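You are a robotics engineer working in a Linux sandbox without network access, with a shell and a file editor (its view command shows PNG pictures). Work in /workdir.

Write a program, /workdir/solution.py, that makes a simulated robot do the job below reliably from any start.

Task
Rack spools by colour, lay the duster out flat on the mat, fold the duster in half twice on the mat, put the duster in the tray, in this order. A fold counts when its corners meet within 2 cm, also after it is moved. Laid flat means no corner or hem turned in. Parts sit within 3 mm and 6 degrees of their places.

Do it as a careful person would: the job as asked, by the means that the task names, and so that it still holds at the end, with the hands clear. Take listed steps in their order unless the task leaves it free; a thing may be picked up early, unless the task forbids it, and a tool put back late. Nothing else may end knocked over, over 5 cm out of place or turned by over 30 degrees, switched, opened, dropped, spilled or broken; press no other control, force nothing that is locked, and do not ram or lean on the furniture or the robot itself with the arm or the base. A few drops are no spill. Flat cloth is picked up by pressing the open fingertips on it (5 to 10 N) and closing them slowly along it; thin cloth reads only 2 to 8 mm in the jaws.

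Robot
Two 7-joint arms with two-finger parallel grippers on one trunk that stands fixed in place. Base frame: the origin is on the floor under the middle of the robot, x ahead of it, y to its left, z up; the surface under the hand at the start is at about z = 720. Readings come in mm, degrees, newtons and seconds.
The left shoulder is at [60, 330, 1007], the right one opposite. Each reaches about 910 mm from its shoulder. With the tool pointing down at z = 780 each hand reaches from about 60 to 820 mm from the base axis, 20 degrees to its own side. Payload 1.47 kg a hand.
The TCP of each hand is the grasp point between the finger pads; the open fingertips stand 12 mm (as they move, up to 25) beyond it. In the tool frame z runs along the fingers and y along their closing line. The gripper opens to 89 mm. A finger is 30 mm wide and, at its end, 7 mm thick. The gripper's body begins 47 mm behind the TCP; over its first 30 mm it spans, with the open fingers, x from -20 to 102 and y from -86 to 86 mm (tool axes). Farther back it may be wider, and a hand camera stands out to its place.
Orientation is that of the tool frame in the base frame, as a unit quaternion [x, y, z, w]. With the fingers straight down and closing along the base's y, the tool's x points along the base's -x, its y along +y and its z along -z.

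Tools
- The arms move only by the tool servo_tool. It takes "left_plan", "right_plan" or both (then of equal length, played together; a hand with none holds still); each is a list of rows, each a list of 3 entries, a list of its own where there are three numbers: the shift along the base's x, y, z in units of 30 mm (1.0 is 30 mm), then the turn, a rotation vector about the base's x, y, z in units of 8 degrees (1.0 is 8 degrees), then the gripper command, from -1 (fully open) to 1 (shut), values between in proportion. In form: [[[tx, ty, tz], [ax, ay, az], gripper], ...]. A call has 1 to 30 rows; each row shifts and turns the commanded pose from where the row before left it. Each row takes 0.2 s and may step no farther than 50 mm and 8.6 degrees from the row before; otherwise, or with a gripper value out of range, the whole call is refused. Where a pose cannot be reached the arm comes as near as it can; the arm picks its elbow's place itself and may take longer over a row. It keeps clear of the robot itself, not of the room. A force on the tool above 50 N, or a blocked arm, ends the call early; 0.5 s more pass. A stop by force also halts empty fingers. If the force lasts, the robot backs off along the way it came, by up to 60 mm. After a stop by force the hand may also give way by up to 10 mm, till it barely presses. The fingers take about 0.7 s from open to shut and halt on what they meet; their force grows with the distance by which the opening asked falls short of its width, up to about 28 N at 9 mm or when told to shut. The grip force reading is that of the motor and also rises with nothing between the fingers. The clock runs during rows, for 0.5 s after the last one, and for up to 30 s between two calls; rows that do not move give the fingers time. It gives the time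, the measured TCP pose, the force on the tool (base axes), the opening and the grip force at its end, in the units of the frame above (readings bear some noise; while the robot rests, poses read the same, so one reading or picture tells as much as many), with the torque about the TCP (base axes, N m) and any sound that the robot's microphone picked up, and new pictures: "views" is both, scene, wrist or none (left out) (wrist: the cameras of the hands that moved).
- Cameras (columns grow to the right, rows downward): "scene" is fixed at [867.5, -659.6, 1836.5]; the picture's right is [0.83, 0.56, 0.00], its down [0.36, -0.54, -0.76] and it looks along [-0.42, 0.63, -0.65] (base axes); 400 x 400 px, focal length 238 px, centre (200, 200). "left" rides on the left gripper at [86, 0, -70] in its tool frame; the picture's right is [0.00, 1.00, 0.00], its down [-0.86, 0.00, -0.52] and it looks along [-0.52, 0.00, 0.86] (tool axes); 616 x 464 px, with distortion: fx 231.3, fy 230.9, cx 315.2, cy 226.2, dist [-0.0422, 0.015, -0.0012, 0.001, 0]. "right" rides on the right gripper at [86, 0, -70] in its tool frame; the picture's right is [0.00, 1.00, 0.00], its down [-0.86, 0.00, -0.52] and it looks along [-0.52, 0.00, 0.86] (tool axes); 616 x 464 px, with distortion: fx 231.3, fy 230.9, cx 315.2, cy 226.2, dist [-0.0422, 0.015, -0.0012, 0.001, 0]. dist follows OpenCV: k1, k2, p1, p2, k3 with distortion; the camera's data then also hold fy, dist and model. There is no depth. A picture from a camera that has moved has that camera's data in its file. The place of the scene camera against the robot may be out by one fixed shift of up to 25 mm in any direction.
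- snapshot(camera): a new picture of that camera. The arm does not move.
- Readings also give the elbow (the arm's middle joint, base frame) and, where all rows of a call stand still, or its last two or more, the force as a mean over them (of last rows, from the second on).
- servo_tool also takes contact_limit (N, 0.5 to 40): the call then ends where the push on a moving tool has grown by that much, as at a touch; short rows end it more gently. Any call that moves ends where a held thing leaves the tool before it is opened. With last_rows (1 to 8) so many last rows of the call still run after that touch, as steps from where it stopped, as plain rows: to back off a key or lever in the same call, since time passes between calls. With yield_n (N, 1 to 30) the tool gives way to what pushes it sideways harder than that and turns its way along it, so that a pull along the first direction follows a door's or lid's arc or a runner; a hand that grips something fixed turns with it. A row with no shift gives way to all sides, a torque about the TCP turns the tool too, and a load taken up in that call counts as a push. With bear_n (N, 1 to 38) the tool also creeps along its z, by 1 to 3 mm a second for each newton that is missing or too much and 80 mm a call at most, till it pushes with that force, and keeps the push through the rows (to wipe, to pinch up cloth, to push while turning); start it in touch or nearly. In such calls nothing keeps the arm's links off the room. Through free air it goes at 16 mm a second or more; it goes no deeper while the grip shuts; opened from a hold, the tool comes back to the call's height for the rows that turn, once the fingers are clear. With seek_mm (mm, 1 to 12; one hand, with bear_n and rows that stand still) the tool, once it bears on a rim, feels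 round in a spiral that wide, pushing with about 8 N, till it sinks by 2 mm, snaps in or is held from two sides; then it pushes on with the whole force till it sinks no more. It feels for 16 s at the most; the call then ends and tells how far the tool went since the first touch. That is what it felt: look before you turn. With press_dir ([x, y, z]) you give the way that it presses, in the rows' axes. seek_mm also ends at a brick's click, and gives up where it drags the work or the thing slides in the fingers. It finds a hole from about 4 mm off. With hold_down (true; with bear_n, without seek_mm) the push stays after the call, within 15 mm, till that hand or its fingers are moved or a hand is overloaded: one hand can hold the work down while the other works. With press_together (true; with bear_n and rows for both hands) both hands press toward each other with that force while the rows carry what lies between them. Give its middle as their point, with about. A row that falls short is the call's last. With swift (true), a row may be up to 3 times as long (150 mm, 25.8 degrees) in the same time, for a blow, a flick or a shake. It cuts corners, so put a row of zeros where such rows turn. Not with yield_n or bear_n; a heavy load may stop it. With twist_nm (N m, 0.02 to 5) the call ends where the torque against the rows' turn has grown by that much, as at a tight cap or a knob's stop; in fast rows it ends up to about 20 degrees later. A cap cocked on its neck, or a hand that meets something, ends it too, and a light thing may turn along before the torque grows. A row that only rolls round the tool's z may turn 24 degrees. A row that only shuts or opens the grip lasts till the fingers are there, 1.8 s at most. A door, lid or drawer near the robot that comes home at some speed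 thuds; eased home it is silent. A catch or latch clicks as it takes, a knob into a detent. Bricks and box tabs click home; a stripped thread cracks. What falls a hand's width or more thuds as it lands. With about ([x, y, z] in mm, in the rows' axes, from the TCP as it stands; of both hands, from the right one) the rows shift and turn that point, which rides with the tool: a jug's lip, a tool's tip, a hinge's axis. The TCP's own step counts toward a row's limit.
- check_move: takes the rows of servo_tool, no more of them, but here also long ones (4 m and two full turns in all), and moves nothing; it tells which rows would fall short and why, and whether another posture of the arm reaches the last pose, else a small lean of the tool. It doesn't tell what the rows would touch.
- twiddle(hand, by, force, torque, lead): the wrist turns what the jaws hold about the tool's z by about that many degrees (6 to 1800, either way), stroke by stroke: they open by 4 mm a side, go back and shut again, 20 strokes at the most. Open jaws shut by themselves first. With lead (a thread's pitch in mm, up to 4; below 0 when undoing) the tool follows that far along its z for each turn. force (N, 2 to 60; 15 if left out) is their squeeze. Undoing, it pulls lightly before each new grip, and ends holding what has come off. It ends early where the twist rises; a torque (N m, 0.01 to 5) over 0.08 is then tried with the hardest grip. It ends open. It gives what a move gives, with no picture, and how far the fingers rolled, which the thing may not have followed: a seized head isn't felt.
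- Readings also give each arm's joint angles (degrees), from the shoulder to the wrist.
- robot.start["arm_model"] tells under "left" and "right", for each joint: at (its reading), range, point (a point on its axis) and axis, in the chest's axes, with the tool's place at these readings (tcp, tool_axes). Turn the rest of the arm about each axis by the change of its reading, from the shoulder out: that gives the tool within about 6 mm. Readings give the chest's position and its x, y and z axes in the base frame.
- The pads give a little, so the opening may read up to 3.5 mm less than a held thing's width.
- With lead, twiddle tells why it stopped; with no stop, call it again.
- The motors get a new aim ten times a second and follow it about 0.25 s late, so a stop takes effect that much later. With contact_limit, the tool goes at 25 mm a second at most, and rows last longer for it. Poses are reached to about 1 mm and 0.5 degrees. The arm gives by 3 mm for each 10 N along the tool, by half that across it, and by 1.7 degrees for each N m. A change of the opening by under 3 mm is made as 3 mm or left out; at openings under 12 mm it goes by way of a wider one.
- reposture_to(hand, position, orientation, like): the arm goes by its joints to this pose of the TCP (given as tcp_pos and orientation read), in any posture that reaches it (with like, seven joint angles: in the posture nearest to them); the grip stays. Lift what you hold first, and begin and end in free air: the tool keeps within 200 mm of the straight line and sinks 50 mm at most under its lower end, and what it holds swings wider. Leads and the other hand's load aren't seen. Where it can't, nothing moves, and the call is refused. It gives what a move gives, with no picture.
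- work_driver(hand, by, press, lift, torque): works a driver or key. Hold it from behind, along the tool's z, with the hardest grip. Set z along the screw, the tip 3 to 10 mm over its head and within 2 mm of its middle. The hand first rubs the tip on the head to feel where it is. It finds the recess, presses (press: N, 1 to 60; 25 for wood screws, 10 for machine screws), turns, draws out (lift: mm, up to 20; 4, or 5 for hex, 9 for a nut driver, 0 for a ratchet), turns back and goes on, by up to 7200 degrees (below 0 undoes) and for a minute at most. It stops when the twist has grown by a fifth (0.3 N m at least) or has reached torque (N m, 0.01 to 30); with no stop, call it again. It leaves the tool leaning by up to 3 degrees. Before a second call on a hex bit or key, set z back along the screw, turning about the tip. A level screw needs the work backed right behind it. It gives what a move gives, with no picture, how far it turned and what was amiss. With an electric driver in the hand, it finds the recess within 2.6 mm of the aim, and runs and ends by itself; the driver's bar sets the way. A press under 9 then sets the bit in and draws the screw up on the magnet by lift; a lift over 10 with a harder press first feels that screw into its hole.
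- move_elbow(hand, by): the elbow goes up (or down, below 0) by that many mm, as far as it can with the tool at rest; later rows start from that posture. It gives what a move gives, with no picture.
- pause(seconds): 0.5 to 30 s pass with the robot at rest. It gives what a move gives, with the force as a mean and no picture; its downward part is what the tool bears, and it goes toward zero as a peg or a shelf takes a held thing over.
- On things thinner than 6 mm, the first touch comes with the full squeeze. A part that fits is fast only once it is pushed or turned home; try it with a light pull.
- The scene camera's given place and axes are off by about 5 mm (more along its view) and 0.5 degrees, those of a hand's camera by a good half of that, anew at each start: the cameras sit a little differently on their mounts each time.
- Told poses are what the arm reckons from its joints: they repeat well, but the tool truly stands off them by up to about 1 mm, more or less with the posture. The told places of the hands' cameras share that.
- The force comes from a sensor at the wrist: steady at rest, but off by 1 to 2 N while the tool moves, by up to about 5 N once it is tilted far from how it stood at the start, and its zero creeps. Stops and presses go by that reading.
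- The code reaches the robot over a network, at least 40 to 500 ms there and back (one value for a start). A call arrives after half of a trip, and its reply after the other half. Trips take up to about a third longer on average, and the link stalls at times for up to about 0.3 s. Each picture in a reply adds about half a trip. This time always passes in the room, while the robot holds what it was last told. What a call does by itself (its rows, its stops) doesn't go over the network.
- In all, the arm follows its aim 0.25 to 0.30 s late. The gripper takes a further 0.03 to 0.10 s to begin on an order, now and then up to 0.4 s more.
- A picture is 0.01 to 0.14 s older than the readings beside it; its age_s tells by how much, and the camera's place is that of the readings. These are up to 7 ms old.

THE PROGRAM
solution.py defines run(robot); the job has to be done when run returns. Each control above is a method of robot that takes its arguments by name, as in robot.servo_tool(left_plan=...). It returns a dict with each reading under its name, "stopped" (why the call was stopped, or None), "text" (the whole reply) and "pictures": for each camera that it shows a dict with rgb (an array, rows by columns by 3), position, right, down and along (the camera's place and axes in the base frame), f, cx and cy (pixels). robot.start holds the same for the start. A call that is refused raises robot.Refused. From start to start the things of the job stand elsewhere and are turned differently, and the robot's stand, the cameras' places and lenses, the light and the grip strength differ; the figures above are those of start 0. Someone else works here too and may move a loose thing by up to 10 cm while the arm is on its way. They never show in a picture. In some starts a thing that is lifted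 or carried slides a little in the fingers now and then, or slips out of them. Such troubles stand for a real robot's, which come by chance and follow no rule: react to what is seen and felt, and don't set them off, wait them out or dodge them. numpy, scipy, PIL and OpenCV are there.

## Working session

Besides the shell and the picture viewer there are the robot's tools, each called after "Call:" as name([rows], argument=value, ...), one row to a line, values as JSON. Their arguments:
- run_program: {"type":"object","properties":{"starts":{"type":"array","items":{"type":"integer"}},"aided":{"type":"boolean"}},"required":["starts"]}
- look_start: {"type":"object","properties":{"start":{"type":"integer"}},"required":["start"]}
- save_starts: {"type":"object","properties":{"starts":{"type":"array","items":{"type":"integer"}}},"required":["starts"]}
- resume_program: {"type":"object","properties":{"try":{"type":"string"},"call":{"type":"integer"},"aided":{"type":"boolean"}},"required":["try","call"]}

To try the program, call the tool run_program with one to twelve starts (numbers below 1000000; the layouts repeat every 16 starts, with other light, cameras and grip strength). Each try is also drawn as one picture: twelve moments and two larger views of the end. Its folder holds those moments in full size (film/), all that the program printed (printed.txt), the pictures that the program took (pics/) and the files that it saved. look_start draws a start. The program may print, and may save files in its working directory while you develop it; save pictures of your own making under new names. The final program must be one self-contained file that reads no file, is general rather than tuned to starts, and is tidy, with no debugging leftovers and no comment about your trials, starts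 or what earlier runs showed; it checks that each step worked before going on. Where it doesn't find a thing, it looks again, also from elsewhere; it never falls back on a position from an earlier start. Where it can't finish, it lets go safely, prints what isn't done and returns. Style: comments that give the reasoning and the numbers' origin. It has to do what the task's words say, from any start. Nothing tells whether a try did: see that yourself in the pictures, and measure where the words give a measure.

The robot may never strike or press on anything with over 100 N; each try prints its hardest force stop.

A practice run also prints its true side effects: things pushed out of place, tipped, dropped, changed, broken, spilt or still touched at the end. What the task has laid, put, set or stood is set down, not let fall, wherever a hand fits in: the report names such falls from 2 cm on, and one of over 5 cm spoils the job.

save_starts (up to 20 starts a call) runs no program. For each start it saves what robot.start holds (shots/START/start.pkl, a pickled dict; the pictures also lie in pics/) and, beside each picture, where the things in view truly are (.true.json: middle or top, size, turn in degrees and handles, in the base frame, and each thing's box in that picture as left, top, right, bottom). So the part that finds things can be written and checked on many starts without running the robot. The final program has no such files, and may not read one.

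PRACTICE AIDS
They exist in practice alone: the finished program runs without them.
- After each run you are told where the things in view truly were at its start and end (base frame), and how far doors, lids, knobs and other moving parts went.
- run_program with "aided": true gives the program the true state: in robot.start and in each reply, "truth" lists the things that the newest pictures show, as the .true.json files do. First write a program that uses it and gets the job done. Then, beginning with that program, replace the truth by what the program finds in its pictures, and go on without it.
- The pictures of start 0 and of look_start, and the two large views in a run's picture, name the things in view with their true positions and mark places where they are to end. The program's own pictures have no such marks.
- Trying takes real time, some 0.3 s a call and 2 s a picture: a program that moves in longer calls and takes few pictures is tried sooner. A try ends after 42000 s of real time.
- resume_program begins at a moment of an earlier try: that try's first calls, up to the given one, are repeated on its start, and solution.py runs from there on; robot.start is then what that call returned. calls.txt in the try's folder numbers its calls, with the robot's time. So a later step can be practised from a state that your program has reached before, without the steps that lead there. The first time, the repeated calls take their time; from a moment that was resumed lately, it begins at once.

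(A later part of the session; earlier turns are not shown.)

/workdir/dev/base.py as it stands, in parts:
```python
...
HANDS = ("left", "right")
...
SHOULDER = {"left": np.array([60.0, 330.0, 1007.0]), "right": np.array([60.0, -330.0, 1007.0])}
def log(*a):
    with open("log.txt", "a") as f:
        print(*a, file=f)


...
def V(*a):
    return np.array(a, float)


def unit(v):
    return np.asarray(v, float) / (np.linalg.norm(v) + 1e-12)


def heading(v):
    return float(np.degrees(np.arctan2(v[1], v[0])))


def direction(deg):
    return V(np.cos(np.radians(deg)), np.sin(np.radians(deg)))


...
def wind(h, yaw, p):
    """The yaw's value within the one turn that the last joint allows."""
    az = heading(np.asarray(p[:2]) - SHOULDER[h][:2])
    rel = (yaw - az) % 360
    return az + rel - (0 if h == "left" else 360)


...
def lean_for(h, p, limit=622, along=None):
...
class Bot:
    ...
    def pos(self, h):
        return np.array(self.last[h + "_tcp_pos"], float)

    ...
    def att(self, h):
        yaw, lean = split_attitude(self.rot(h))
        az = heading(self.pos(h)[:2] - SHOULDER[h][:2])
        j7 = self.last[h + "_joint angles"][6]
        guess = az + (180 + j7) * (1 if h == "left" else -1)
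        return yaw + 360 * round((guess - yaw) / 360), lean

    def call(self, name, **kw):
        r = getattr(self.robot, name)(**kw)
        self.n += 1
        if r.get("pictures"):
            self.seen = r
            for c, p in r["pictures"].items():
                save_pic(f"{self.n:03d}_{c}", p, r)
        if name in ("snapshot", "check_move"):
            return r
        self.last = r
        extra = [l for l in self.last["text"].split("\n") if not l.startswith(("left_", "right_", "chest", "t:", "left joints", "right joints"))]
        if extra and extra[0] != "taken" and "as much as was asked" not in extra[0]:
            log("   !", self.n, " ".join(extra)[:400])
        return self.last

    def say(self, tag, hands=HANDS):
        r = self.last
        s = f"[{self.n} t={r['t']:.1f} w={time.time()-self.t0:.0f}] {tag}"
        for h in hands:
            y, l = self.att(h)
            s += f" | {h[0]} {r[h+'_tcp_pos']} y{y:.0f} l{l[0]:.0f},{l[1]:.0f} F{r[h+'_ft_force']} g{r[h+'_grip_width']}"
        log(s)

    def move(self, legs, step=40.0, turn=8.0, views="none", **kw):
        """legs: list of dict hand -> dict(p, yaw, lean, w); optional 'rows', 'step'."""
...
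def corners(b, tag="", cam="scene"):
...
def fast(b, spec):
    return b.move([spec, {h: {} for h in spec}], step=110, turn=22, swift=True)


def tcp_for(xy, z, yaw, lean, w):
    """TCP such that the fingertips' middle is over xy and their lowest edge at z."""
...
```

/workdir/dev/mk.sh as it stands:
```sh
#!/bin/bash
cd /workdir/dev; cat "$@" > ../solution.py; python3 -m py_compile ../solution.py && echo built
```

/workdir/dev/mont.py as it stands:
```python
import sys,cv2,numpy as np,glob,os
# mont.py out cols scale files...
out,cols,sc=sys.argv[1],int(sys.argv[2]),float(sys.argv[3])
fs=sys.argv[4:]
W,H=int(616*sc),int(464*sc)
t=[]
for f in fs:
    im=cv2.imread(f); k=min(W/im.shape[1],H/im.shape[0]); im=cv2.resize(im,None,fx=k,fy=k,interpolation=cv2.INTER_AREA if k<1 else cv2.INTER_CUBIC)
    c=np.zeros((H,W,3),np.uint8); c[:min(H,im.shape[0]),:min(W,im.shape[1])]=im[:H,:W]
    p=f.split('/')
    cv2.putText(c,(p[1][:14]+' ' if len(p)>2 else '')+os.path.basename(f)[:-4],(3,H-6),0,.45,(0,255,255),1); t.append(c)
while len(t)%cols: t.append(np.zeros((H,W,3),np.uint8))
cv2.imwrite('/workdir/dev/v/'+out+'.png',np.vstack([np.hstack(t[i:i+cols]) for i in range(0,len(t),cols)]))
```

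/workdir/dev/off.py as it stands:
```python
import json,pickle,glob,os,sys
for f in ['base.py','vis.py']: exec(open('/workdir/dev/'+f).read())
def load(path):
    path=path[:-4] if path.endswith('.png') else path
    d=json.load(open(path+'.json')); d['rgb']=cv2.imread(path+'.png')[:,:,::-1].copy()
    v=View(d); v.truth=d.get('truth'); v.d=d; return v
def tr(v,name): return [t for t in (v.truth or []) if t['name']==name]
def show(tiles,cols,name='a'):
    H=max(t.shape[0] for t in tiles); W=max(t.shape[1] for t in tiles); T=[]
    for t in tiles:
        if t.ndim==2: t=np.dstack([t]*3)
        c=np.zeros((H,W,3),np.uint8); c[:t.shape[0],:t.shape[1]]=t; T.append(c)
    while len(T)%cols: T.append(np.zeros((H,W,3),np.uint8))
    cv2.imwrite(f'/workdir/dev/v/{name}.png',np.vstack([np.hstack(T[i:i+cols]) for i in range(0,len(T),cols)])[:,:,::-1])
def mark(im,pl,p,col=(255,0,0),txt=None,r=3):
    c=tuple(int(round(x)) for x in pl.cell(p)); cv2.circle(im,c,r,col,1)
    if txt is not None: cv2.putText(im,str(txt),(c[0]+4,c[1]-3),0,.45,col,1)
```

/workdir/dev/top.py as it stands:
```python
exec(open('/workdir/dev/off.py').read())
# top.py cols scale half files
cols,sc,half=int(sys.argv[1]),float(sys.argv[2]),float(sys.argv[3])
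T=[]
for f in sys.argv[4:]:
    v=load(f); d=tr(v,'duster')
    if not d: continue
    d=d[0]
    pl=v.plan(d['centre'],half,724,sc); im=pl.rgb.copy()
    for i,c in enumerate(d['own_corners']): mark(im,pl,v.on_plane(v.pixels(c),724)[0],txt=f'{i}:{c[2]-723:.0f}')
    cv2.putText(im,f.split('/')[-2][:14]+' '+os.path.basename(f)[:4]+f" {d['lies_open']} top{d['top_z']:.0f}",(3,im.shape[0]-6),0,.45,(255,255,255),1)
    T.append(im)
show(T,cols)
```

View /workdir/dev/v/a.png

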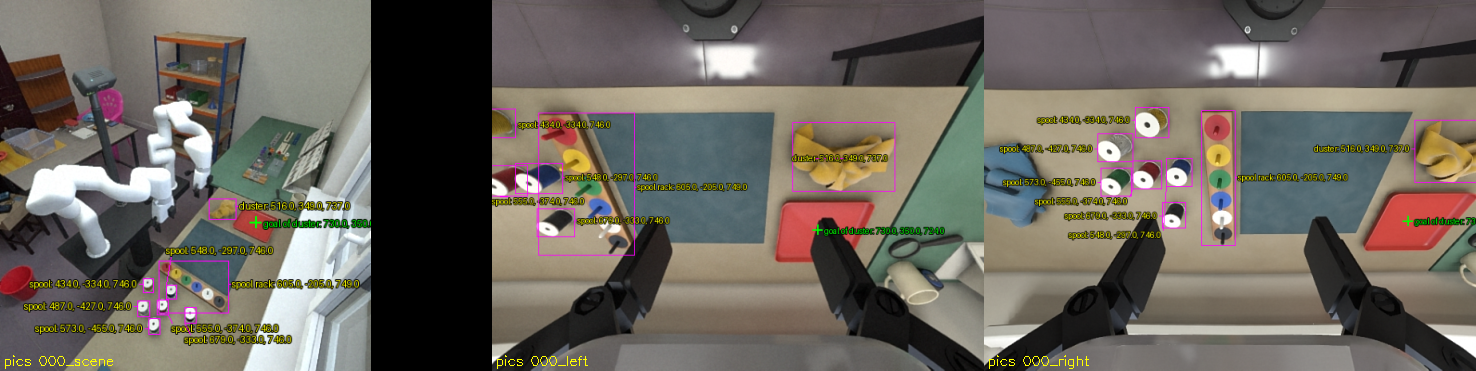

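```bash
cd /workdir; F=""; for r in 005_start0 005_start7 011_start5 011_start6 011_start15 011_start9 009_start0 012_start0; do F="$F $(ls runs/$r/p*left.png | tail -1)"; done; echo $F; python3 dev/top.py 4 1.3 250 $F; cat runs/012_start0/log.txt | tail -30 | cut -c1-220
```

```text
runs/005_start0/p027_left.png runs/005_start7/p027_left.png runs/011_start5/p027_left.png runs/011_start6/p027_left.png runs/011_start15/p076_left.png runs/011_start9/p077_left.png runs/009_start0/p020_left.png runs/012_start0/p021_left.png
   C start [[726, 149, 729], [503, 106, 731], [482, -124, 724], [731, -102, 730]] top 757.0 open 0.7
[4 t=112.5 w=29] pinch w48 | l [694.1, 128.3, 749.5] y90 l0,-0 F[-2.6, 0.8, 7.2] g4.5
[7 t=123.7 w=77] pinch w42 | r [704.6, -87.4, 749.3] y-90 l0,0 F[-0.2, 0.1, 6.7] g3.1
[8 t=128.0 w=95] both | l [438.8, 133.1, 1075.5] y90 l-0,-0 F[0.1, 0.3, -0.1] g2.4 | r [438.1, -82.5, 1074.0] y-90 l0,-0 F[0.5, 0.2, -0.4] g2.1
   span 226 f 0.2
   span 235 f 0.6
   span 243 f 3.4
   C taut [[451, 170, 1041], [430, 127, 844], [425, -84, 811], [440, -108, 1029]] top 1075.0 open 0.12
[15 t=137.7 w=139] laid | l [727.0, 145.6, 751.4] y90 l0,0 F[-0.7, -2.7, 1.2] g2.4 | r [728.7, -95.9, 752.5] y-90 l4,1 F[0.2, 3.0, 0.7] g2.1
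   C laid [[744, 167, 724], [546, 116, 730], [529, -85, 726], [748, -107, 724]] top 753.0 open 0.59
[18 t=140.4 w=151] unpinch | l [727.9, 146.9, 748.2] y90 l0,0 F[0.1, -0.1, -0.2] g44.4 | r [729.3, -97.2, 750.3] y-90 l4,1 F[1.1, -1.6, 2.5] g44.1
   C end [[759, 161, 737], [546, 116, 730], [529, -85, 726], [754, -104, 724]] top 756.0 open 0.62
```

View /workdir/dev/v/a.png

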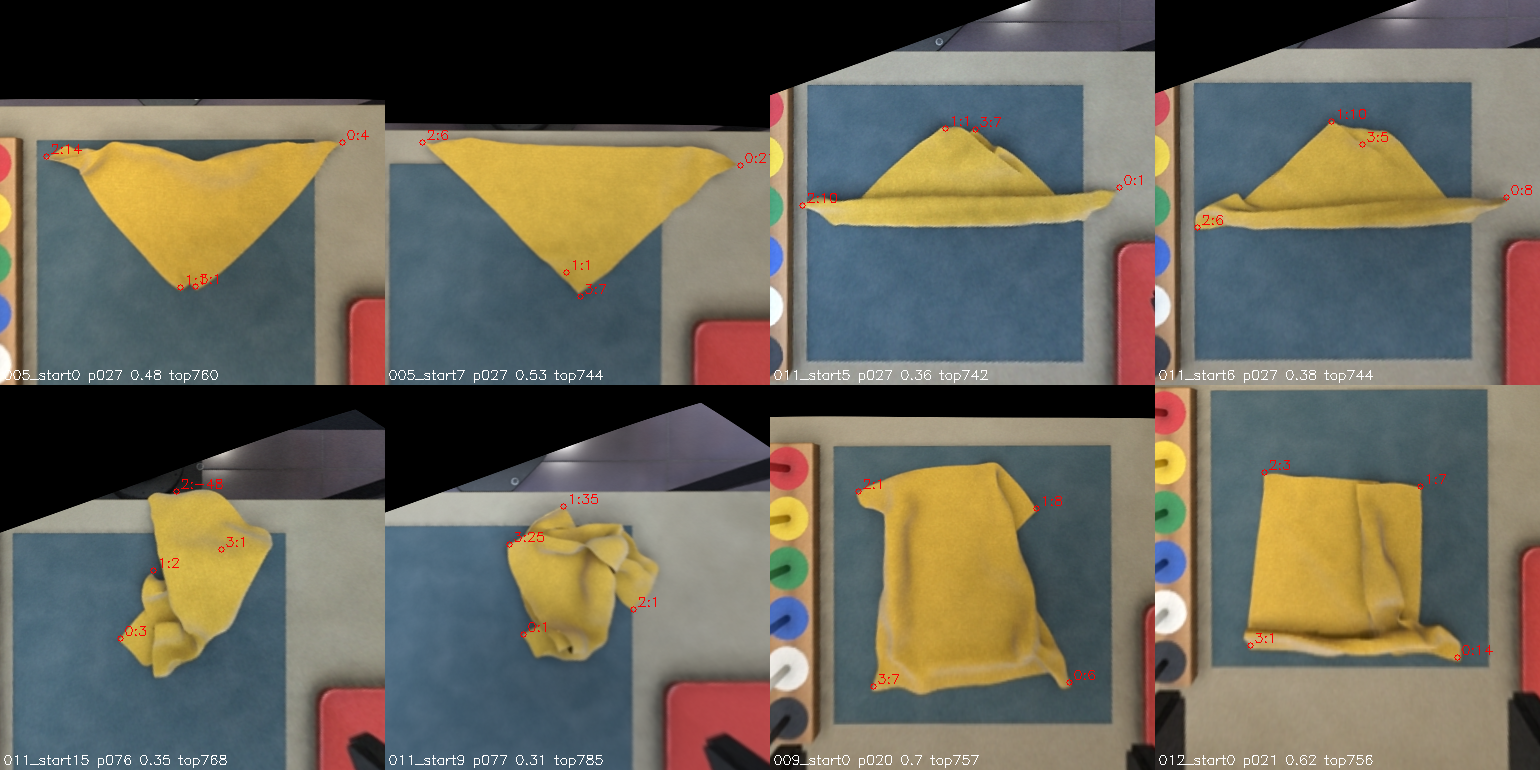

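```bash
cd /workdir; cat > dev/prim.py <<'EOF'


def look(b, mat, tag="", h="left", z=1000):
    o = "right" if h == "left" else "left"
    s = 1 if h == "left" else -1
    up = {k: dict(z=max(b.pos(k)[2], 830)) for k in HANDS}
    if min(b.pos(k)[2] for k in HANDS) < 825:
        b.move(up)
    yaw = 90 * s
    fast(b, {h: dict(p=V(mat[0] - 20, mat[1] + s * 20, z), yaw=wind(h, yaw, mat), w=89, auto=1),
             o: dict(p=V(mat[0] - 80, mat[1] - s * 300, 960), lean=(0, 0))})
    return corners(b, tag, h)


def drag(b, spec, force=4, w=0, zs=724, step=12, views="none"):
    """spec: hand -> (xy, shift, yaw)"""
    hs = list(spec)
    at = {}
    for h in hs:
        xy, d, yaw = spec[h]
        yw = wind(h, yaw, xy)
        far = max((np.array(xy), np.array(xy) + d), key=lambda q: np.linalg.norm(q - SHOULDER[h][:2]))
        at[h] = (yw, lean_for(h, V(*far, 750), 630))
    fast(b, {h: dict(p=tcp_for(spec[h][0], zs + 80, *at[h], w), yaw=at[h][0], lean=at[h][1], w=w) for h in hs})
    b.move([{h: dict(p=tcp_for(spec[h][0], zs + 15, *at[h], w)) for h in hs}, {**{h: dict(p=tcp_for(spec[h][0], zs + 1, *at[h], w)) for h in hs}, "step": 8}])
    b.move([{**{h: {} for h in hs}, "rows": 3}, {**{h: dict(d=V(*spec[h][1], 0)) for h in hs}, "step": step}], bear_n=force, views=views)
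    b.say("dragged", hs)
EOF
cat > dev/e13.py <<'EOF'


def run(robot):
    b = Bot(robot)
    mat = V(600, 25, 723)
    L, R = HANDS
    drag(b, {L: (V(562, 102), V(-40, 55), 90), R: (V(545, -70), V(-40, -30), -90)}, force=3)
    c = look(b, mat, "near")
    drag(b, {L: (c[0, :2] + V(-12, -14), V(15, 15), 90), R: (c[3, :2] + V(-10, 14), V(20, -15), -90)}, force=3)
    c = look(b, mat, "far")
EOF
dev/mk.sh base.py vis.py prim.py e13.py
```

```text
built
```

Call:
resume_program(try="012_start0", call=63, aided=true)

```text
start 0: the program ran to its end; ended at 163 s after 12 calls; force stops 0; side effects: none; picture: runs/013_start0/film.png
truly, at the start (base frame, mm): spool middle [555.0, -374.0, 746.0], turned -101.0 degrees; spool middle [434.0, -334.0, 746.0], turned -98.0 degrees; spool middle [573.0, -455.0, 746.0], turned 7.0 degrees; spool middle [548.0, -297.0, 746.0], turned 128.0 degrees; spool middle [487.0, -427.0, 746.0], turned 179.0 degrees; spool middle [679.0, -333.0, 746.0], turned 95.0 degrees; duster middle [516.0, 349.0, 737.0], its own corners [[547.0, 467.0, 721.0], [516.0, 372.0, 720.0], [438.0, 277.0, 721.0], [550.0, 338.0, 721.0]], 26% lying open; mat top [600.0, 25.0, 723.0], turned -90.0 degrees; duster tray top [730.0, 350.0, 724.0], turned -90.0 degrees; spool rack middle [605.0, -205.0, 749.0], turned -90.0 degrees
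truly, at the end (base frame, mm): spool middle [555.0, -374.0, 746.0], turned -101.0 degrees; spool middle [434.0, -334.0, 746.0], turned -98.0 degrees; spool middle [573.0, -455.0, 746.0], turned 7.0 degrees; spool middle [548.0, -297.0, 746.0], turned 128.0 degrees; spool middle [487.0, -427.0, 746.0], turned 179.0 degrees; spool middle [679.0, -333.0, 746.0], turned 95.0 degrees; duster middle [657.0, 30.0, 730.0], its own corners [[767.0, 183.0, 724.0], [546.0, 116.0, 729.0], [492.0, -75.0, 724.0], [785.0, -89.0, 724.0]], 71% lying open; mat top [600.0, 25.0, 723.0], turned -90.0 degrees; duster tray top [730.0, 350.0, 724.0], turned -90.0 degrees; spool rack middle [605.0, -205.0, 749.0], turned -90.0 degrees; tray middle [730.0, 350.0, 731.0], turned -90.0 degrees
```

```bash
cd /workdir; cat > dev/r.sh <<'EOF'
#!/bin/bash
# r.sh RUNPREFIX [cols] : log + top views of left/right pictures
cd /workdir
for d in runs/$1*; do echo "== $d"; cut -c1-${W:-200} $d/log.txt | tail -${N:-25}; done
python3 dev/top.py ${2:-4} ${S:-1.3} ${H:-240} $(ls runs/$1*/p[0-9]*_${C:-left}.png)
EOF
chmod +x dev/r.sh; dev/r.sh 013 2
```

```text
== runs/013_start0
[3 t=150.6 w=12] dragged | l [520.4, 141.1, 755.2] y90 l0,-0 F[0.0, -0.2, -0.3] g0.0 | r [499.3, -79.3, 748.8] y-90 l0,0 F[2.2, 2.1, 3.2] g0.0
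   C near [[761, 157, 739], [546, 116, 729], [489, -73, 724], [757, -106, 724]] top 756.0 open 0.66
[9 t=159.0 w=29] dragged | l [762.4, 154.4, 749.0] y90 l6,-2 F[-1.5, -3.3, 3.3] g0.0 | r [764.9, -108.6, 749.5] y-90 l10,3 F[-1.2, 1.7, 3.3] g0.0
   C far [[767, 183, 724], [546, 116, 729], [492, -75, 724], [785, -89, 724]] top 756.0 open 0.71
```

View /workdir/dev/v/a.png

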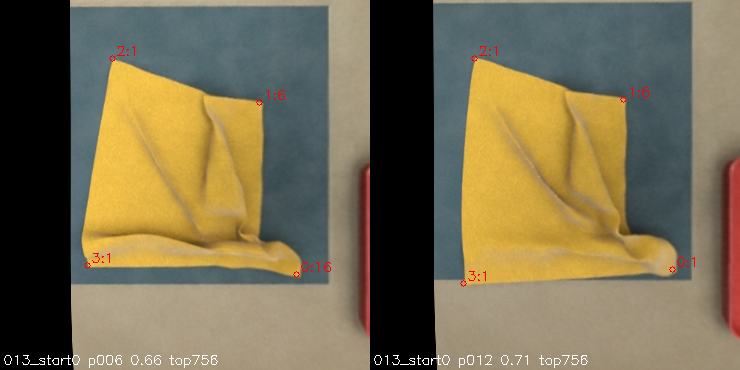

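```bash
cd /workdir; tail -14 runs/013_start0/calls.txt | cut -c1-420
```

```text
62 142.7 s servo_tool
63 144.6 s servo_tool
64 146.5 s servo_tool
65 148.0 s servo_tool
66 150.6 s servo_tool
67 152.0 s servo_tool
68 153.7 s servo_tool
69 153.9 s snapshot
70 155.6 s servo_tool
71 157.1 s servo_tool
72 159.0 s servo_tool
73 161.1 s servo_tool
74 162.9 s servo_tool
75 163.1 s snapshot
```

```bash
cd /workdir; python3 - <<'EOF'
import re
s=open('dev/prim.py').read()
s=s.replace("""    fast(b, {h: dict(p=V(mat[0] - 20, mat[1] + s * 20, z), yaw=wind(h, yaw, mat), w=89, auto=1),""","""    fast(b, {h: dict(p=V(mat[0], mat[1] - s * 60, z), yaw=wind(h, yaw, mat), w=89, auto=1),""").replace("z=1000","z=1040").replace("mat[1] - s * 300, 960","mat[1] - s * 400, 960")
s=s.replace("""    b.move([{**{h: {} for h in hs}, "rows": 3}""","""    b.say("at", hs)
    b.move([{**{h: {} for h in hs}, "rows": 3}""")
s=s.replace("""    b.say("dragged", hs)""","""    b.say("dragged", hs)
    log(b.last["text"][-600:])""")
open('dev/prim.py','w').write(s)
EOF
cat > dev/e13.py <<'EOF'


def run(robot):
    b = Bot(robot)
    mat = V(600, 25, 723)
    L, R = HANDS
    c = look(b, mat, "start")
    drag(b, {L: (c[1, :2] + V(14, -14), V(-45, 70), 90), R: (c[2, :2] + V(14, 14), V(0, -10), -90)}, force=3)
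    c = look(b, mat, "near")
EOF
dev/mk.sh base.py vis.py prim.py e13.py
```

```text
built
```

Call:
resume_program(try="013_start0", call=75, aided=true)

```text
start 0: the program ran to its end; ended at 175 s after 8 calls; force stops 0; side effects: none; picture: runs/014_start0/film.png
truly, at the start (base frame, mm): spool middle [555.0, -374.0, 746.0], turned -101.0 degrees; spool middle [434.0, -334.0, 746.0], turned -98.0 degrees; spool middle [573.0, -455.0, 746.0], turned 7.0 degrees; spool middle [548.0, -297.0, 746.0], turned 128.0 degrees; spool middle [487.0, -427.0, 746.0], turned 179.0 degrees; spool middle [679.0, -333.0, 746.0], turned 95.0 degrees; duster middle [516.0, 349.0, 737.0], its own corners [[547.0, 467.0, 721.0], [516.0, 372.0, 720.0], [438.0, 277.0, 721.0], [550.0, 338.0, 721.0]], 26% lying open; mat top [600.0, 25.0, 723.0], turned -90.0 degrees; duster tray top [730.0, 350.0, 724.0], turned -90.0 degrees; spool rack middle [605.0, -205.0, 749.0], turned -90.0 degrees
truly, at the end (base frame, mm): spool middle [555.0, -374.0, 746.0], turned -101.0 degrees; spool middle [434.0, -334.0, 746.0], turned -98.0 degrees; spool middle [573.0, -455.0, 746.0], turned 7.0 degrees; spool middle [548.0, -297.0, 746.0], turned 128.0 degrees; spool middle [487.0, -427.0, 746.0], turned 179.0 degrees; spool middle [679.0, -333.0, 746.0], turned 95.0 degrees; duster middle [642.0, 44.0, 727.0], its own corners [[769.0, 185.0, 724.0], [505.0, 179.0, 729.0], [492.0, -85.0, 724.0], [785.0, -89.0, 724.0]], 90% lying open; mat top [600.0, 25.0, 723.0], turned -90.0 degrees; duster tray top [730.0, 350.0, 724.0], turned -90.0 degrees; spool rack middle [605.0, -205.0, 749.0], turned -90.0 degrees; blue shorts middle [604.0, -748.0, 740.0],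 its own corners (two of the hem, then the upper outer ends) [[666.0, -824.0, 751.0], [566.0, -755.0, 721.0], [669.0, -736.0, 722.0], [642.0, -843.0, 730.0]], the middle of its top edge [714.0, -804.0, 723.0], 25% lying open
```

```bash
cd /workdir; W=400 dev/r.sh 014 2
```

```text
== runs/014_start0
   C start [[767, 183, 724], [546, 116, 729], [492, -75, 724], [785, -89, 724]] top 756.0 open 0.71
[4 t=168.8 w=6] at | l [559.9, 102.2, 751.5] y90 l0,-0 F[0.4, -0.4, -0.4] g0.0 | r [506.4, -61.3, 751.5] y-90 l0,0 F[0.0, 0.7, -0.3] g0.0
[5 t=171.5 w=15] dragged | l [516.4, 170.8, 748.6] y90 l0,-0 F[1.5, -2.1, 2.6] g0.0 | r [506.6, -69.4, 749.1] y-90 l0,0 F[0.5, 2.4, 2.3] g0.0
126.1, 0.3, 29.4, -71.2]
left_elbow: [218.0, 273.9, 1253.1]
right_tcp_pos: [506.6, -69.4, 749.1]
right_orientation: [0.707, 0.708, 0.002, -0.001]
right_ft_force: [0.5, 2.4, 2.3]
right_ft_torque: [-0.05, 0.06, 0.01]
right_grip_width: 0.0
right_finger_force: 22.8
right_joint angles: [3.3, 32.4, 27.4, 116.8, -24.4, 36.2, -43.0]
right_elbow: [254.0, -295.0, 1229.9]
left joints allow a turn about the tool's z of: [140.0, -290.0]
right joints allow a turn about the tool's z of: [270.0, -150.0]
chest position: [-0.2, -0.0, 1007.2]
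chest axes: [[1.0, 0.0, 0.0001], [0.0, 1.0, 0.0], [-0.0001, 0.0, 1.0]]
   C near [[769, 185, 724], [505, 179, 729], [492, -85, 724], [785, -89, 724]] top 751.0 open 0.9
```

View /workdir/dev/v/a.png

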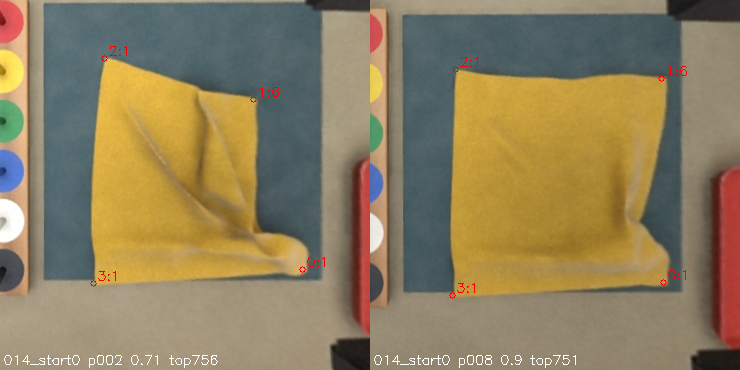

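```bash
cd /workdir; python3 - <<'EOF'
s=open('dev/prim.py').read()
s=s.replace("""    log(b.last["text"][-600:])\n""","").replace("""    b.say("at", hs)\n""","")
open('dev/prim.py','w').write(s)
s=open('dev/base.py').read()
s=s.replace(""" and "as much as was asked" not in extra[0]:""",":").replace('[:400])','[:230])')
open('dev/base.py','w').write(s)
EOF
cat > dev/e13.py <<'EOF'


def run(robot):
    b = Bot(robot)
    mat = V(600, 25, 723)
    L, R = HANDS
    c = corners(b, "start", "left")
    drag(b, {L: (c[1, :2] + V(14, -14), V(-55, 0), 90), R: (c[2, :2] + V(14, 14), V(-45, -35), -90)}, force=3)
    c = look(b, mat, "near")
    drag(b, {L: (c[0, :2] + V(-12, -14), V(25, 5), 90), R: (c[3, :2] + V(-14, 14), V(5, -25), -90)}, force=3)
    c = look(b, mat, "far")
EOF
dev/mk.sh base.py vis.py prim.py e13.py
```

```text
built
```

Call:
resume_program(try="014_start0", call=83, aided=true)

```text
start 0: the program ran to its end; ended at 196 s after 13 calls; force stops 0; side effects: none; picture: runs/015_start0/film.png
truly, at the start (base frame, mm): spool middle [555.0, -374.0, 746.0], turned -101.0 degrees; spool middle [434.0, -334.0, 746.0], turned -98.0 degrees; spool middle [573.0, -455.0, 746.0], turned 7.0 degrees; spool middle [548.0, -297.0, 746.0], turned 128.0 degrees; spool middle [487.0, -427.0, 746.0], turned 179.0 degrees; spool middle [679.0, -333.0, 746.0], turned 95.0 degrees; duster middle [516.0, 349.0, 737.0], its own corners [[547.0, 467.0, 721.0], [516.0, 372.0, 720.0], [438.0, 277.0, 721.0], [550.0, 338.0, 721.0]], 26% lying open; mat top [600.0, 25.0, 723.0], turned -90.0 degrees; duster tray top [730.0, 350.0, 724.0], turned -90.0 degrees; spool rack middle [605.0, -205.0, 749.0], turned -90.0 degrees
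truly, at the end (base frame, mm): spool middle [555.0, -374.0, 746.0], turned -101.0 degrees; spool middle [434.0, -334.0, 746.0], turned -98.0 degrees; spool middle [573.0, -455.0, 746.0], turned 7.0 degrees; spool middle [548.0, -297.0, 746.0], turned 128.0 degrees; spool middle [487.0, -427.0, 746.0], turned 179.0 degrees; spool middle [679.0, -333.0, 746.0], turned 95.0 degrees; duster middle [621.0, 50.0, 724.0], its own corners [[766.0, 194.0, 724.0], [470.0, 181.0, 729.0], [477.0, -95.0, 724.0], [772.0, -82.0, 724.0]], 100% lying open; mat top [600.0, 25.0, 723.0], turned -90.0 degrees; duster tray top [730.0, 350.0, 724.0], turned -90.0 degrees; spool rack middle [605.0, -205.0, 749.0], turned -90.0 degrees; blue shorts middle [604.0, -748.0, 740.0], its own corners (two of the hem, then the upper outer ends) [[666.0, -824.0, 751.0], [566.0, -755.0, 721.0], [669.0, -736.0, 722.0], [642.0, -843.0, 730.0]], the middle of its top edge [714.0, -804.0, 723.0], 25% lying open
```

```bash
cd /workdir; W=300 dev/r.sh 015 3
```

```text
== runs/015_start0
   C start [[769, 185, 724], [505, 179, 729], [492, -85, 724], [785, -89, 724]] top 751.0 open 0.9
[4 t=181.2 w=11] dragged | l [465.8, 164.4, 748.6] y90 l0,-0 F[2.4, -0.6, 2.9] g0.0 | r [461.6, -104.6, 747.7] y-90 l0,0 F[1.1, 2.2, 2.3] g0.0
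   C near [[758, 194, 724], [464, 179, 729], [478, -96, 724], [772, -82, 724]] top 729.0 open 1.0
[10 t=191.4 w=24] dragged | l [768.5, 185.8, 748.9] y90 l6,-1 F[-2.0, -0.9, 3.0] g0.0 | r [759.3, -93.1, 749.1] y-90 l9,4 F[-1.2, 2.9, 2.8] g0.0
   C far [[766, 194, 724], [470, 181, 729], [477, -95, 724], [772, -82, 724]] top 730.0 open 1.0
```

View /workdir/dev/v/a.png

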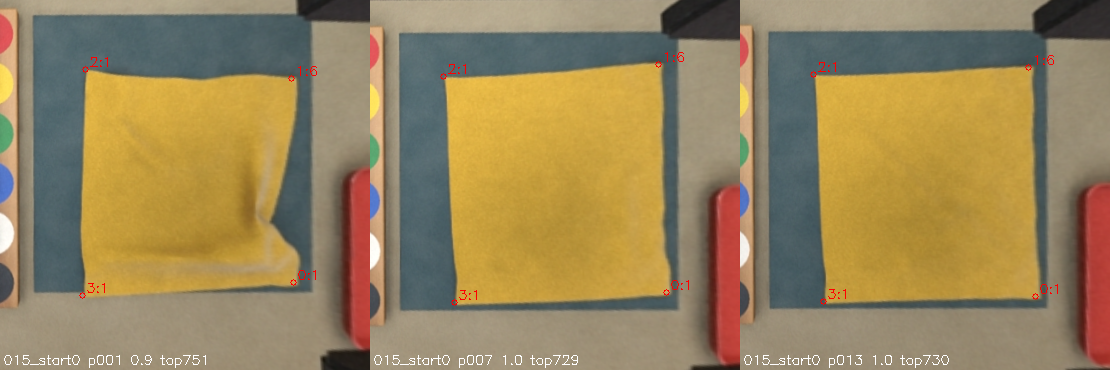

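```bash
cd /workdir
cat >> dev/prim.py <<'EOF'


def pinch_both(b, spec, w=40, zs=724, force=7, views="none"):
    """spec: hand -> (xy, yaw[, lean])"""
    hs = list(spec)
    at = {}
    for h in hs:
        xy, yaw = spec[h][:2]
        at[h] = (wind(h, yaw, xy), spec[h][2] if len(spec[h]) > 2 else lean_for(h, V(*xy, 750), 632, along=direction(yaw)))
    fast(b, {h: dict(p=tcp_for(spec[h][0], zs + 80, *at[h], w), yaw=at[h][0], lean=at[h][1], w=w) for h in hs})
    b.move([{h: dict(p=tcp_for(spec[h][0], zs + 15, *at[h], w)) for h in hs}, {**{h: dict(p=tcp_for(spec[h][0], zs + 1, *at[h], w)) for h in hs}, "step": 8}])
    b.move([{**{h: {} for h in hs}, "rows": 3}, {**{h: dict(w=0) for h in hs}, "rows": 2}], bear_n=force, views=views)
    b.say("pinched", hs)
EOF
cat > dev/e14.py <<'EOF'


def run(robot):
    b = Bot(robot)
    mat = V(600, 25, 723)
    L, R = HANDS
    c = corners(b, "start", "left")[:, :2]
    u = unit(c[0] - c[1] + c[3] - c[2]); v = V(-u[1], u[0])
    src = {L: c[1] + u * 24 - v * 16, R: c[2] + u * 24 + v * 16}
    dst = {L: c[0] - u * 24 - v * 16, R: c[3] - u * 24 + v * 16}
    yaw = {L: heading(v), R: heading(-v)}
    pinch_both(b, {h: (src[h], yaw[h]) for h in HANDS}, views="wrist")
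    def leg(a):
        s = (1 - np.cos(np.radians(a))) / 2
        out = {}
        for h in HANDS:
            xy = src[h] + (dst[h] - src[h]) * s
            ln = lean_for(h, V(*xy, 760), 632, along=direction(yaw[h]))
            out[h] = dict(p=tcp_for(xy, 724 + 12 * s + 95 * np.sin(np.radians(a)), yaw[h], ln, 0), lean=ln)
        return out
    b.move([leg(a) for a in range(20, 91, 14)], step=20, views="wrist"); b.say("top")
    b.move([leg(a) for a in range(105, 181, 15)], step=20, views="wrist"); b.say("down")
    b.move([{h: dict(w=30) for h in HANDS}, {h: {} for h in HANDS}], views="wrist"); b.say("open")
    b.move([{h: dict(d=V(*(u * 50), 0)) for h in HANDS}], step=10, views="wrist"); b.say("swept")
    look(b, mat, "fold1")
EOF
dev/mk.sh base.py vis.py prim.py e14.py
```

```text
built
```

Call:
resume_program(try="015_start0", call=96, aided=true)

```text
start 0: the program ran to its end; ended at 221 s after 11 calls; force stops 0; side effects: none; picture: runs/016_start0/film.png
truly, at the start (base frame, mm): spool middle [555.0, -374.0, 746.0], turned -101.0 degrees; spool middle [434.0, -334.0, 746.0], turned -98.0 degrees; spool middle [573.0, -455.0, 746.0], turned 7.0 degrees; spool middle [548.0, -297.0, 746.0], turned 128.0 degrees; spool middle [487.0, -427.0, 746.0], turned 179.0 degrees; spool middle [679.0, -333.0, 746.0], turned 95.0 degrees; duster middle [516.0, 349.0, 737.0], its own corners [[547.0, 467.0, 721.0], [516.0, 372.0, 720.0], [438.0, 277.0, 721.0], [550.0, 338.0, 721.0]], 26% lying open; mat top [600.0, 25.0, 723.0], turned -90.0 degrees; duster tray top [730.0, 350.0, 724.0], turned -90.0 degrees; spool rack middle [605.0, -205.0, 749.0], turned -90.0 degrees
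truly, at the end (base frame, mm): spool middle [555.0, -374.0, 746.0], turned -101.0 degrees; spool middle [434.0, -334.0, 746.0], turned -98.0 degrees; spool middle [573.0, -455.0, 746.0], turned 7.0 degrees; spool middle [548.0, -297.0, 746.0], turned 128.0 degrees; spool middle [487.0, -427.0, 746.0], turned 179.0 degrees; spool middle [679.0, -333.0, 746.0], turned 95.0 degrees; duster middle [621.0, 49.0, 724.0], its own corners [[765.0, 194.0, 724.0], [470.0, 179.0, 730.0], [481.0, -93.0, 724.0], [770.0, -83.0, 724.0]], 99% lying open; mat top [600.0, 25.0, 723.0], turned -90.0 degrees; duster tray top [730.0, 350.0, 724.0], turned -90.0 degrees; spool rack middle [605.0, -205.0, 749.0], turned -90.0 degrees; blue shorts middle [604.0, -748.0, 740.0], its own corners (two of the hem, then the upper outer ends) [[666.0, -824.0, 751.0], [566.0, -755.0, 721.0], [669.0, -736.0, 722.0], [642.0, -843.0, 730.0]], the middle of its top edge [714.0, -804.0, 723.0], 25% lying open
```

```bash
cd /workdir; cut -c1-250 runs/016*/log.txt; python3 dev/mont.py a 3 0.8 $(ls runs/016*/p[0-9]*_left.png | tail -6)
```

```text
   C start [[766, 194, 724], [470, 181, 729], [477, -95, 724], [772, -82, 724]] top 730.0 open 1.0
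[4 t=206.3 w=26] pinched | l [495.9, 165.4, 748.9] y92 l-0,-0 F[-2.4, -0.2, 8.1] g1.0 | r [501.6, -77.3, 749.0] y-87 l-0,0 F[0.0, 0.6, 6.3] g0.0
   ! 5 stopped in row 3 (left hand): the held thing left the tool; the commanded pose is now the measured one
[5 t=207.7 w=31] top | l [504.4, 167.3, 784.8] y92 l-0,-0 F[0.3, -0.3, 0.0] g0.3 | r [510.4, -78.7, 784.2] y-87 l-0,-0 F[-0.1, 0.9, -0.1] g0.0
[6 t=212.4 w=36] down | l [742.7, 177.1, 762.6] y93 l0,0 F[0.1, -0.4, -0.1] g0.3 | r [748.8, -81.5, 765.4] y-87 l-2,32 F[-0.1, 0.5, -0.6] g0.0
[7 t=214.2 w=38] open | l [742.3, 177.1, 762.4] y93 l0,0 F[0.2, -0.5, -0.1] g29.7 | r [748.8, -81.3, 765.3] y-87 l-1,32 F[-0.1, 0.3, -0.1] g30.1
   ! 8 left hand out of reach, approached as far as the arm can: row 3 (row 3: the arm is stretched; short by 4.0 mm and 0.0 degrees) right hand out of reach, approached as far as the arm can: row 3 (row 3: the arm is stretched; short by
[8 t=216.1 w=40] swept | l [768.7, 178.3, 762.2] y93 l0,0 F[0.3, -0.5, -0.1] g29.7 | r [768.0, -80.7, 765.5] y-87 l-1,32 F[-0.5, 0.5, -0.2] g30.1
   C fold1 [[765, 194, 724], [470, 179, 730], [481, -93, 724], [770, -83, 724]] top 732.0 open 0.99
```

View /workdir/dev/v/a.png

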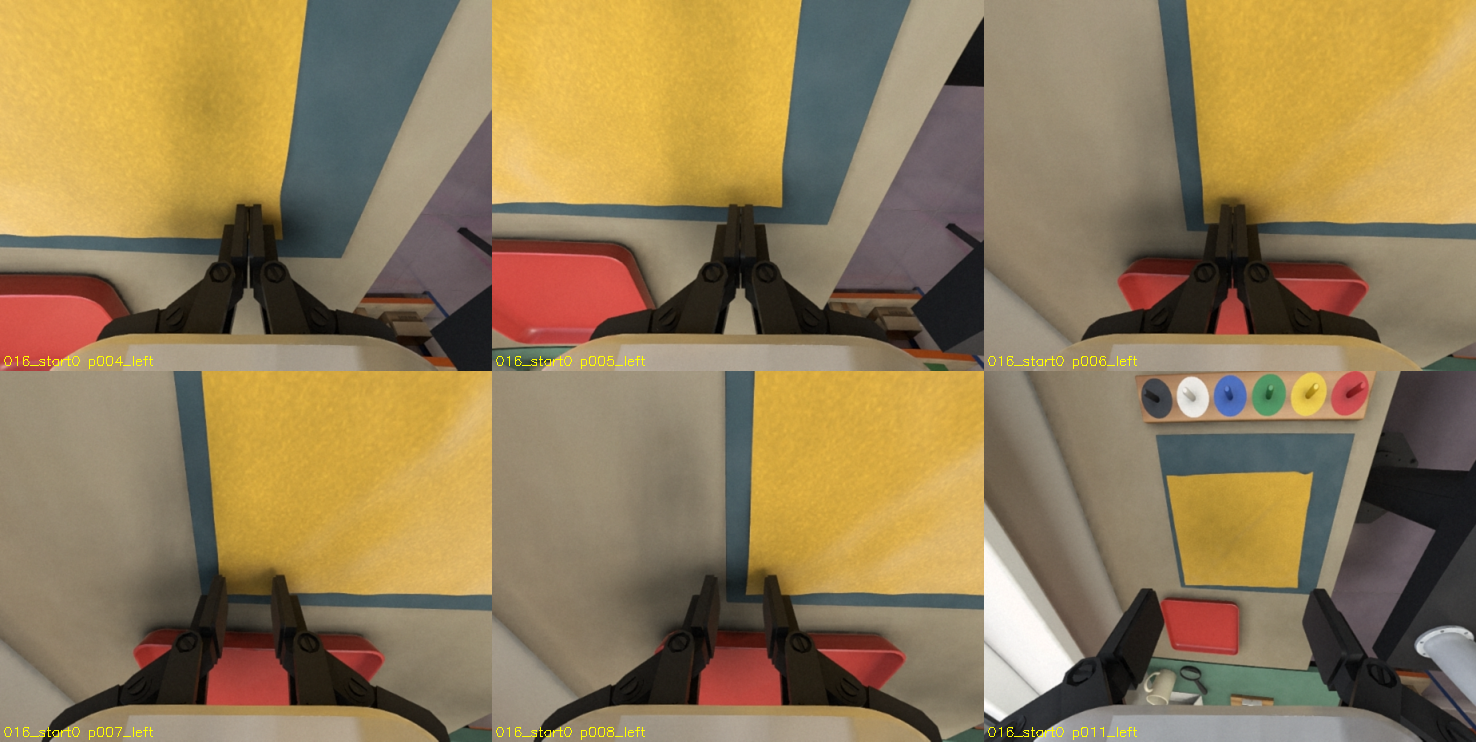

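```bash
cd /workdir; cat >> dev/prim.py <<'EOF'


def trial(b, h, xy, yaw, w, rows, force, zs=724, lean=(0, 0), lift=30, views="none", tag="", back=True):
    yw = wind(h, yaw, xy)
    fast(b, {h: dict(p=tcp_for(xy, zs + 70, yw, lean, w), yaw=yw, lean=lean, w=w)})
    b.move([{h: dict(p=tcp_for(xy, zs + 12, yw, lean, w))}, {h: dict(p=tcp_for(xy, zs + 1, yw, lean, w)), "step": 8}])
    b.move([{h: {}, "rows": 3}], bear_n=force)
    z0, f0, q0 = b.pos(h)[2], b.last[h + "_ft_force"], b.last[h + "_ft_torque"]
    e = V(*direction(yaw), 0) * (0.2 * rows if rows > 3 else 0)
    b.move([{h: dict(w=0, d=e), "rows": rows}, {h: {}}], bear_n=force, views=views)
    g, z1, f1 = b.last[h + "_grip_width"], b.pos(h)[2], b.last[h + "_ft_force"]
    b.move([{h: dict(d=V(0, 0, lift))}], step=15, views=views)
    log(f"{tag} {h[0]} w{w} rows{rows} F{force}: z {z0} F{f0} T{q0} -> z {z1} Fz{f1[2]} g {g} -> {b.last[h + '_grip_width']}")
    if back:
        b.move([{h: dict(z=z1 + 1), "step": 15}, {h: dict(w=w), "rows": 2}, {h: dict(z=830)}])
EOF
cat > dev/e14.py <<'EOF'


def run(robot):
    b = Bot(robot)
    mat = V(600, 25, 723)
    L, R = HANDS
    c = corners(b, "start", "left")[:, :2]
    u = unit(c[0] - c[1] + c[3] - c[2]); v = V(-u[1], u[0])
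    fast(b, {L: dict(p=V(520, 300, 900))})
    trial(b, R, c[2] + u * 27 + v * 16, heading(-v), 40, 10, 7, tag="c2")
    trial(b, R, (c[2] + c[1]) / 2 + u * 35, heading(-v), 56, 2, 7, tag="near")
    trial(b, R, (c[2] + c[3]) / 2 + v * 35, heading(u), 56, 14, 7, tag="side")
    fast(b, {R: dict(p=V(520, -300, 900))})
    trial(b, L, c[1] + u * 27 - v * 16, heading(v), 40, 10, 10, tag="c1")
    trial(b, L, (c[1] + c[0]) / 2 - v * 27, heading(u), 40, 10, 5, tag="side")
    trial(b, L, c[0] - u * 31 - v * 16, heading(v), 48, 12, 7, tag="c0")
    look(b, mat, "end")
EOF
dev/mk.sh base.py vis.py prim.py e14.py
```

```text
built
```

Call:
resume_program(try="015_start0", call=96, aided=true)

```text
start 0: the program ran to its end; ended at 299 s after 41 calls; force stops 0; side effects: none; picture: runs/017_start0/film.png
truly, at the start (base frame, mm): spool middle [555.0, -374.0, 746.0], turned -101.0 degrees; spool middle [434.0, -334.0, 746.0], turned -98.0 degrees; spool middle [573.0, -455.0, 746.0], turned 7.0 degrees; spool middle [548.0, -297.0, 746.0], turned 128.0 degrees; spool middle [487.0, -427.0, 746.0], turned 179.0 degrees; spool middle [679.0, -333.0, 746.0], turned 95.0 degrees; duster middle [516.0, 349.0, 737.0], its own corners [[547.0, 467.0, 721.0], [516.0, 372.0, 720.0], [438.0, 277.0, 721.0], [550.0, 338.0, 721.0]], 26% lying open; mat top [600.0, 25.0, 723.0], turned -90.0 degrees; duster tray top [730.0, 350.0, 724.0], turned -90.0 degrees; spool rack middle [605.0, -205.0, 749.0], turned -90.0 degrees
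truly, at the end (base frame, mm): spool middle [555.0, -374.0, 746.0], turned -101.0 degrees; spool middle [434.0, -334.0, 746.0], turned -98.0 degrees; spool middle [573.0, -455.0, 746.0], turned 7.0 degrees; spool middle [548.0, -297.0, 746.0], turned 128.0 degrees; spool middle [487.0, -427.0, 746.0], turned 179.0 degrees; spool middle [679.0, -333.0, 746.0], turned 95.0 degrees; duster middle [607.0, 52.0, 727.0], its own corners [[740.0, 201.0, 727.0], [470.0, 142.0, 729.0], [465.0, -68.0, 724.0], [743.0, -76.0, 724.0]], 83% lying open; mat top [600.0, 25.0, 723.0], turned -90.0 degrees; duster tray top [730.0, 350.0, 724.0], turned -90.0 degrees; spool rack middle [605.0, -205.0, 749.0], turned -90.0 degrees; blue shorts middle [604.0, -748.0, 740.0], its own corners (two of the hem, then the upper outer ends) [[666.0, -824.0, 751.0], [566.0, -755.0, 721.0], [669.0, -736.0, 722.0], [642.0, -843.0, 730.0]], the middle of its top edge [714.0, -804.0, 723.0], 25% lying open
```

```bash
cd /workdir; S=0.9 dev/r.sh 017 2
```

```text
== runs/017_start0
   C start [[766, 194, 724], [470, 181, 729], [477, -95, 724], [772, -82, 724]] top 730.0 open 1.0
   ! 7 stopped in row 2 (right hand): the held thing left the tool; the commanded pose is now the measured one
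c2 r w40 rows10 F7: z 748.6 F[-1.8, -0.7, 7.9] T[-0.11, 0.05, 0.0] -> z 748.9 Fz8.8 g 0.0 -> 0.0
near r w56 rows2 F7: z 746.4 F[-1.5, -1.8, 8.2] T[-0.11, 0.17, 0.03] -> z 749.4 Fz8.2 g 2.8 -> 2.1
side r w56 rows14 F7: z 745.5 F[-2.5, 0.3, 6.9] T[0.06, 0.07, 0.05] -> z 749.5 Fz6.7 g 4.9 -> 2.1
c1 l w40 rows10 F10: z 747.1 F[-2.8, 1.3, 11.3] T[0.01, 0.13, 0.03] -> z 747.2 Fz9.3 g 0.0 -> 0.0
side l w40 rows10 F5: z 747.9 F[-3.8, 1.2, 7.1] T[0.05, 0.1, 0.03] -> z 748.8 Fz5.5 g 2.4 -> 2.4
   ! 38 stopped in row 2 (left hand): the held thing left the tool; the commanded pose is now the measured one
c0 l w48 rows12 F7: z 747.3 F[-0.5, 0.0, 7.1] T[0.07, 0.28, 0.02] -> z 748.7 Fz6.7 g 0.3 -> 0.0
   C end [[740, 201, 727], [470, 142, 729], [465, -68, 724], [743, -76, 724]] top 748.0 open 0.83
```

View /workdir/dev/v/a.png

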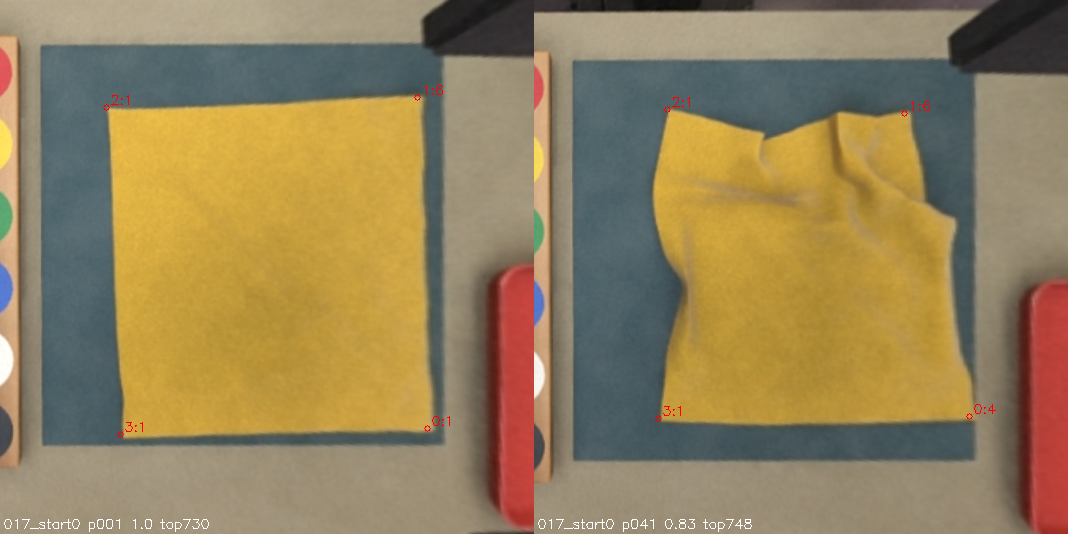

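```bash
cd /workdir; cat > dev/e14.py <<'EOF'


def run(robot):
    b = Bot(robot)
    mat = V(600, 25, 723)
    L, R = HANDS
    fast(b, {L: dict(p=V(520, 300, 900))})
    for h, xy, yaw in ((R, V(540, -30), -90), (R, V(440, -30), 0)):
        w = 60
        yw = wind(h, yaw, xy)
        fast(b, {h: dict(p=tcp_for(xy, 790, yw, (0, 0), w), yaw=yw, lean=(0, 0), w=w)})
        b.move([{h: dict(p=tcp_for(xy, 730, yw, (0, 0), w))}, {h: {}, "rows": 3}])
        f0, t0 = np.array(b.last[h + "_ft_force"]), np.array(b.last[h + "_ft_torque"])
        log("tare", f0, t0)
        side = direction(yaw + 90)
        for roll in (-1.5, -1, -0.5, 0, 0.5, 1, 1.5, 0):
            b.move([{h: dict(lean=side * roll)}, {h: {}, "rows": 4}], bear_n=7)
            f, t = np.array(b.last[h + "_ft_force"]) - f0, np.array(b.last[h + "_ft_torque"]) - t0
            log(roll, f"meas {b.att(h)[1] @ side:.2f} z {b.pos(h)[2]} F {f.round(1)} Troll {t[:2] @ direction(yaw):.3f} Tpitch {t[:2] @ side:.3f}")
        b.move({h: dict(z=800)})
EOF
dev/mk.sh base.py vis.py prim.py e14.py
```

```text
built
```

Call:
resume_program(try="015_start0", call=96)

```text
start 0: the program ran to its end; ended at 235 s after 23 calls; force stops 0; side effects: none; picture: runs/018_start0/film.png
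truly, at the start (base frame, mm): spool middle [555.0, -374.0, 746.0], turned -101.0 degrees; spool middle [434.0, -334.0, 746.0], turned -98.0 degrees; spool middle [573.0, -455.0, 746.0], turned 7.0 degrees; spool middle [548.0, -297.0, 746.0], turned 128.0 degrees; spool middle [487.0, -427.0, 746.0], turned 179.0 degrees; spool middle [679.0, -333.0, 746.0], turned 95.0 degrees; duster middle [516.0, 349.0, 737.0], its own corners [[547.0, 467.0, 721.0], [516.0, 372.0, 720.0], [438.0, 277.0, 721.0], [550.0, 338.0, 721.0]], 26% lying open; mat top [600.0, 25.0, 723.0], turned -90.0 degrees; duster tray top [730.0, 350.0, 724.0], turned -90.0 degrees; spool rack middle [605.0, -205.0, 749.0], turned -90.0 degrees
truly, at the end (base frame, mm): spool middle [555.0, -374.0, 746.0], turned -101.0 degrees; spool middle [434.0, -334.0, 746.0], turned -98.0 degrees; spool middle [573.0, -455.0, 746.0], turned 7.0 degrees; spool middle [548.0, -297.0, 746.0], turned 128.0 degrees; spool middle [487.0, -427.0, 746.0], turned 179.0 degrees; spool middle [679.0, -333.0, 746.0], turned 95.0 degrees; duster middle [621.0, 50.0, 724.0], its own corners [[766.0, 194.0, 724.0], [470.0, 181.0, 729.0], [477.0, -95.0, 724.0], [772.0, -82.0, 724.0]], 100% lying open; mat top [600.0, 25.0, 723.0], turned -90.0 degrees; duster tray top [730.0, 350.0, 724.0], turned -90.0 degrees; spool rack middle [605.0, -205.0, 749.0], turned -90.0 degrees; tray middle [730.0, 350.0, 731.0], turned -90.0 degrees
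```

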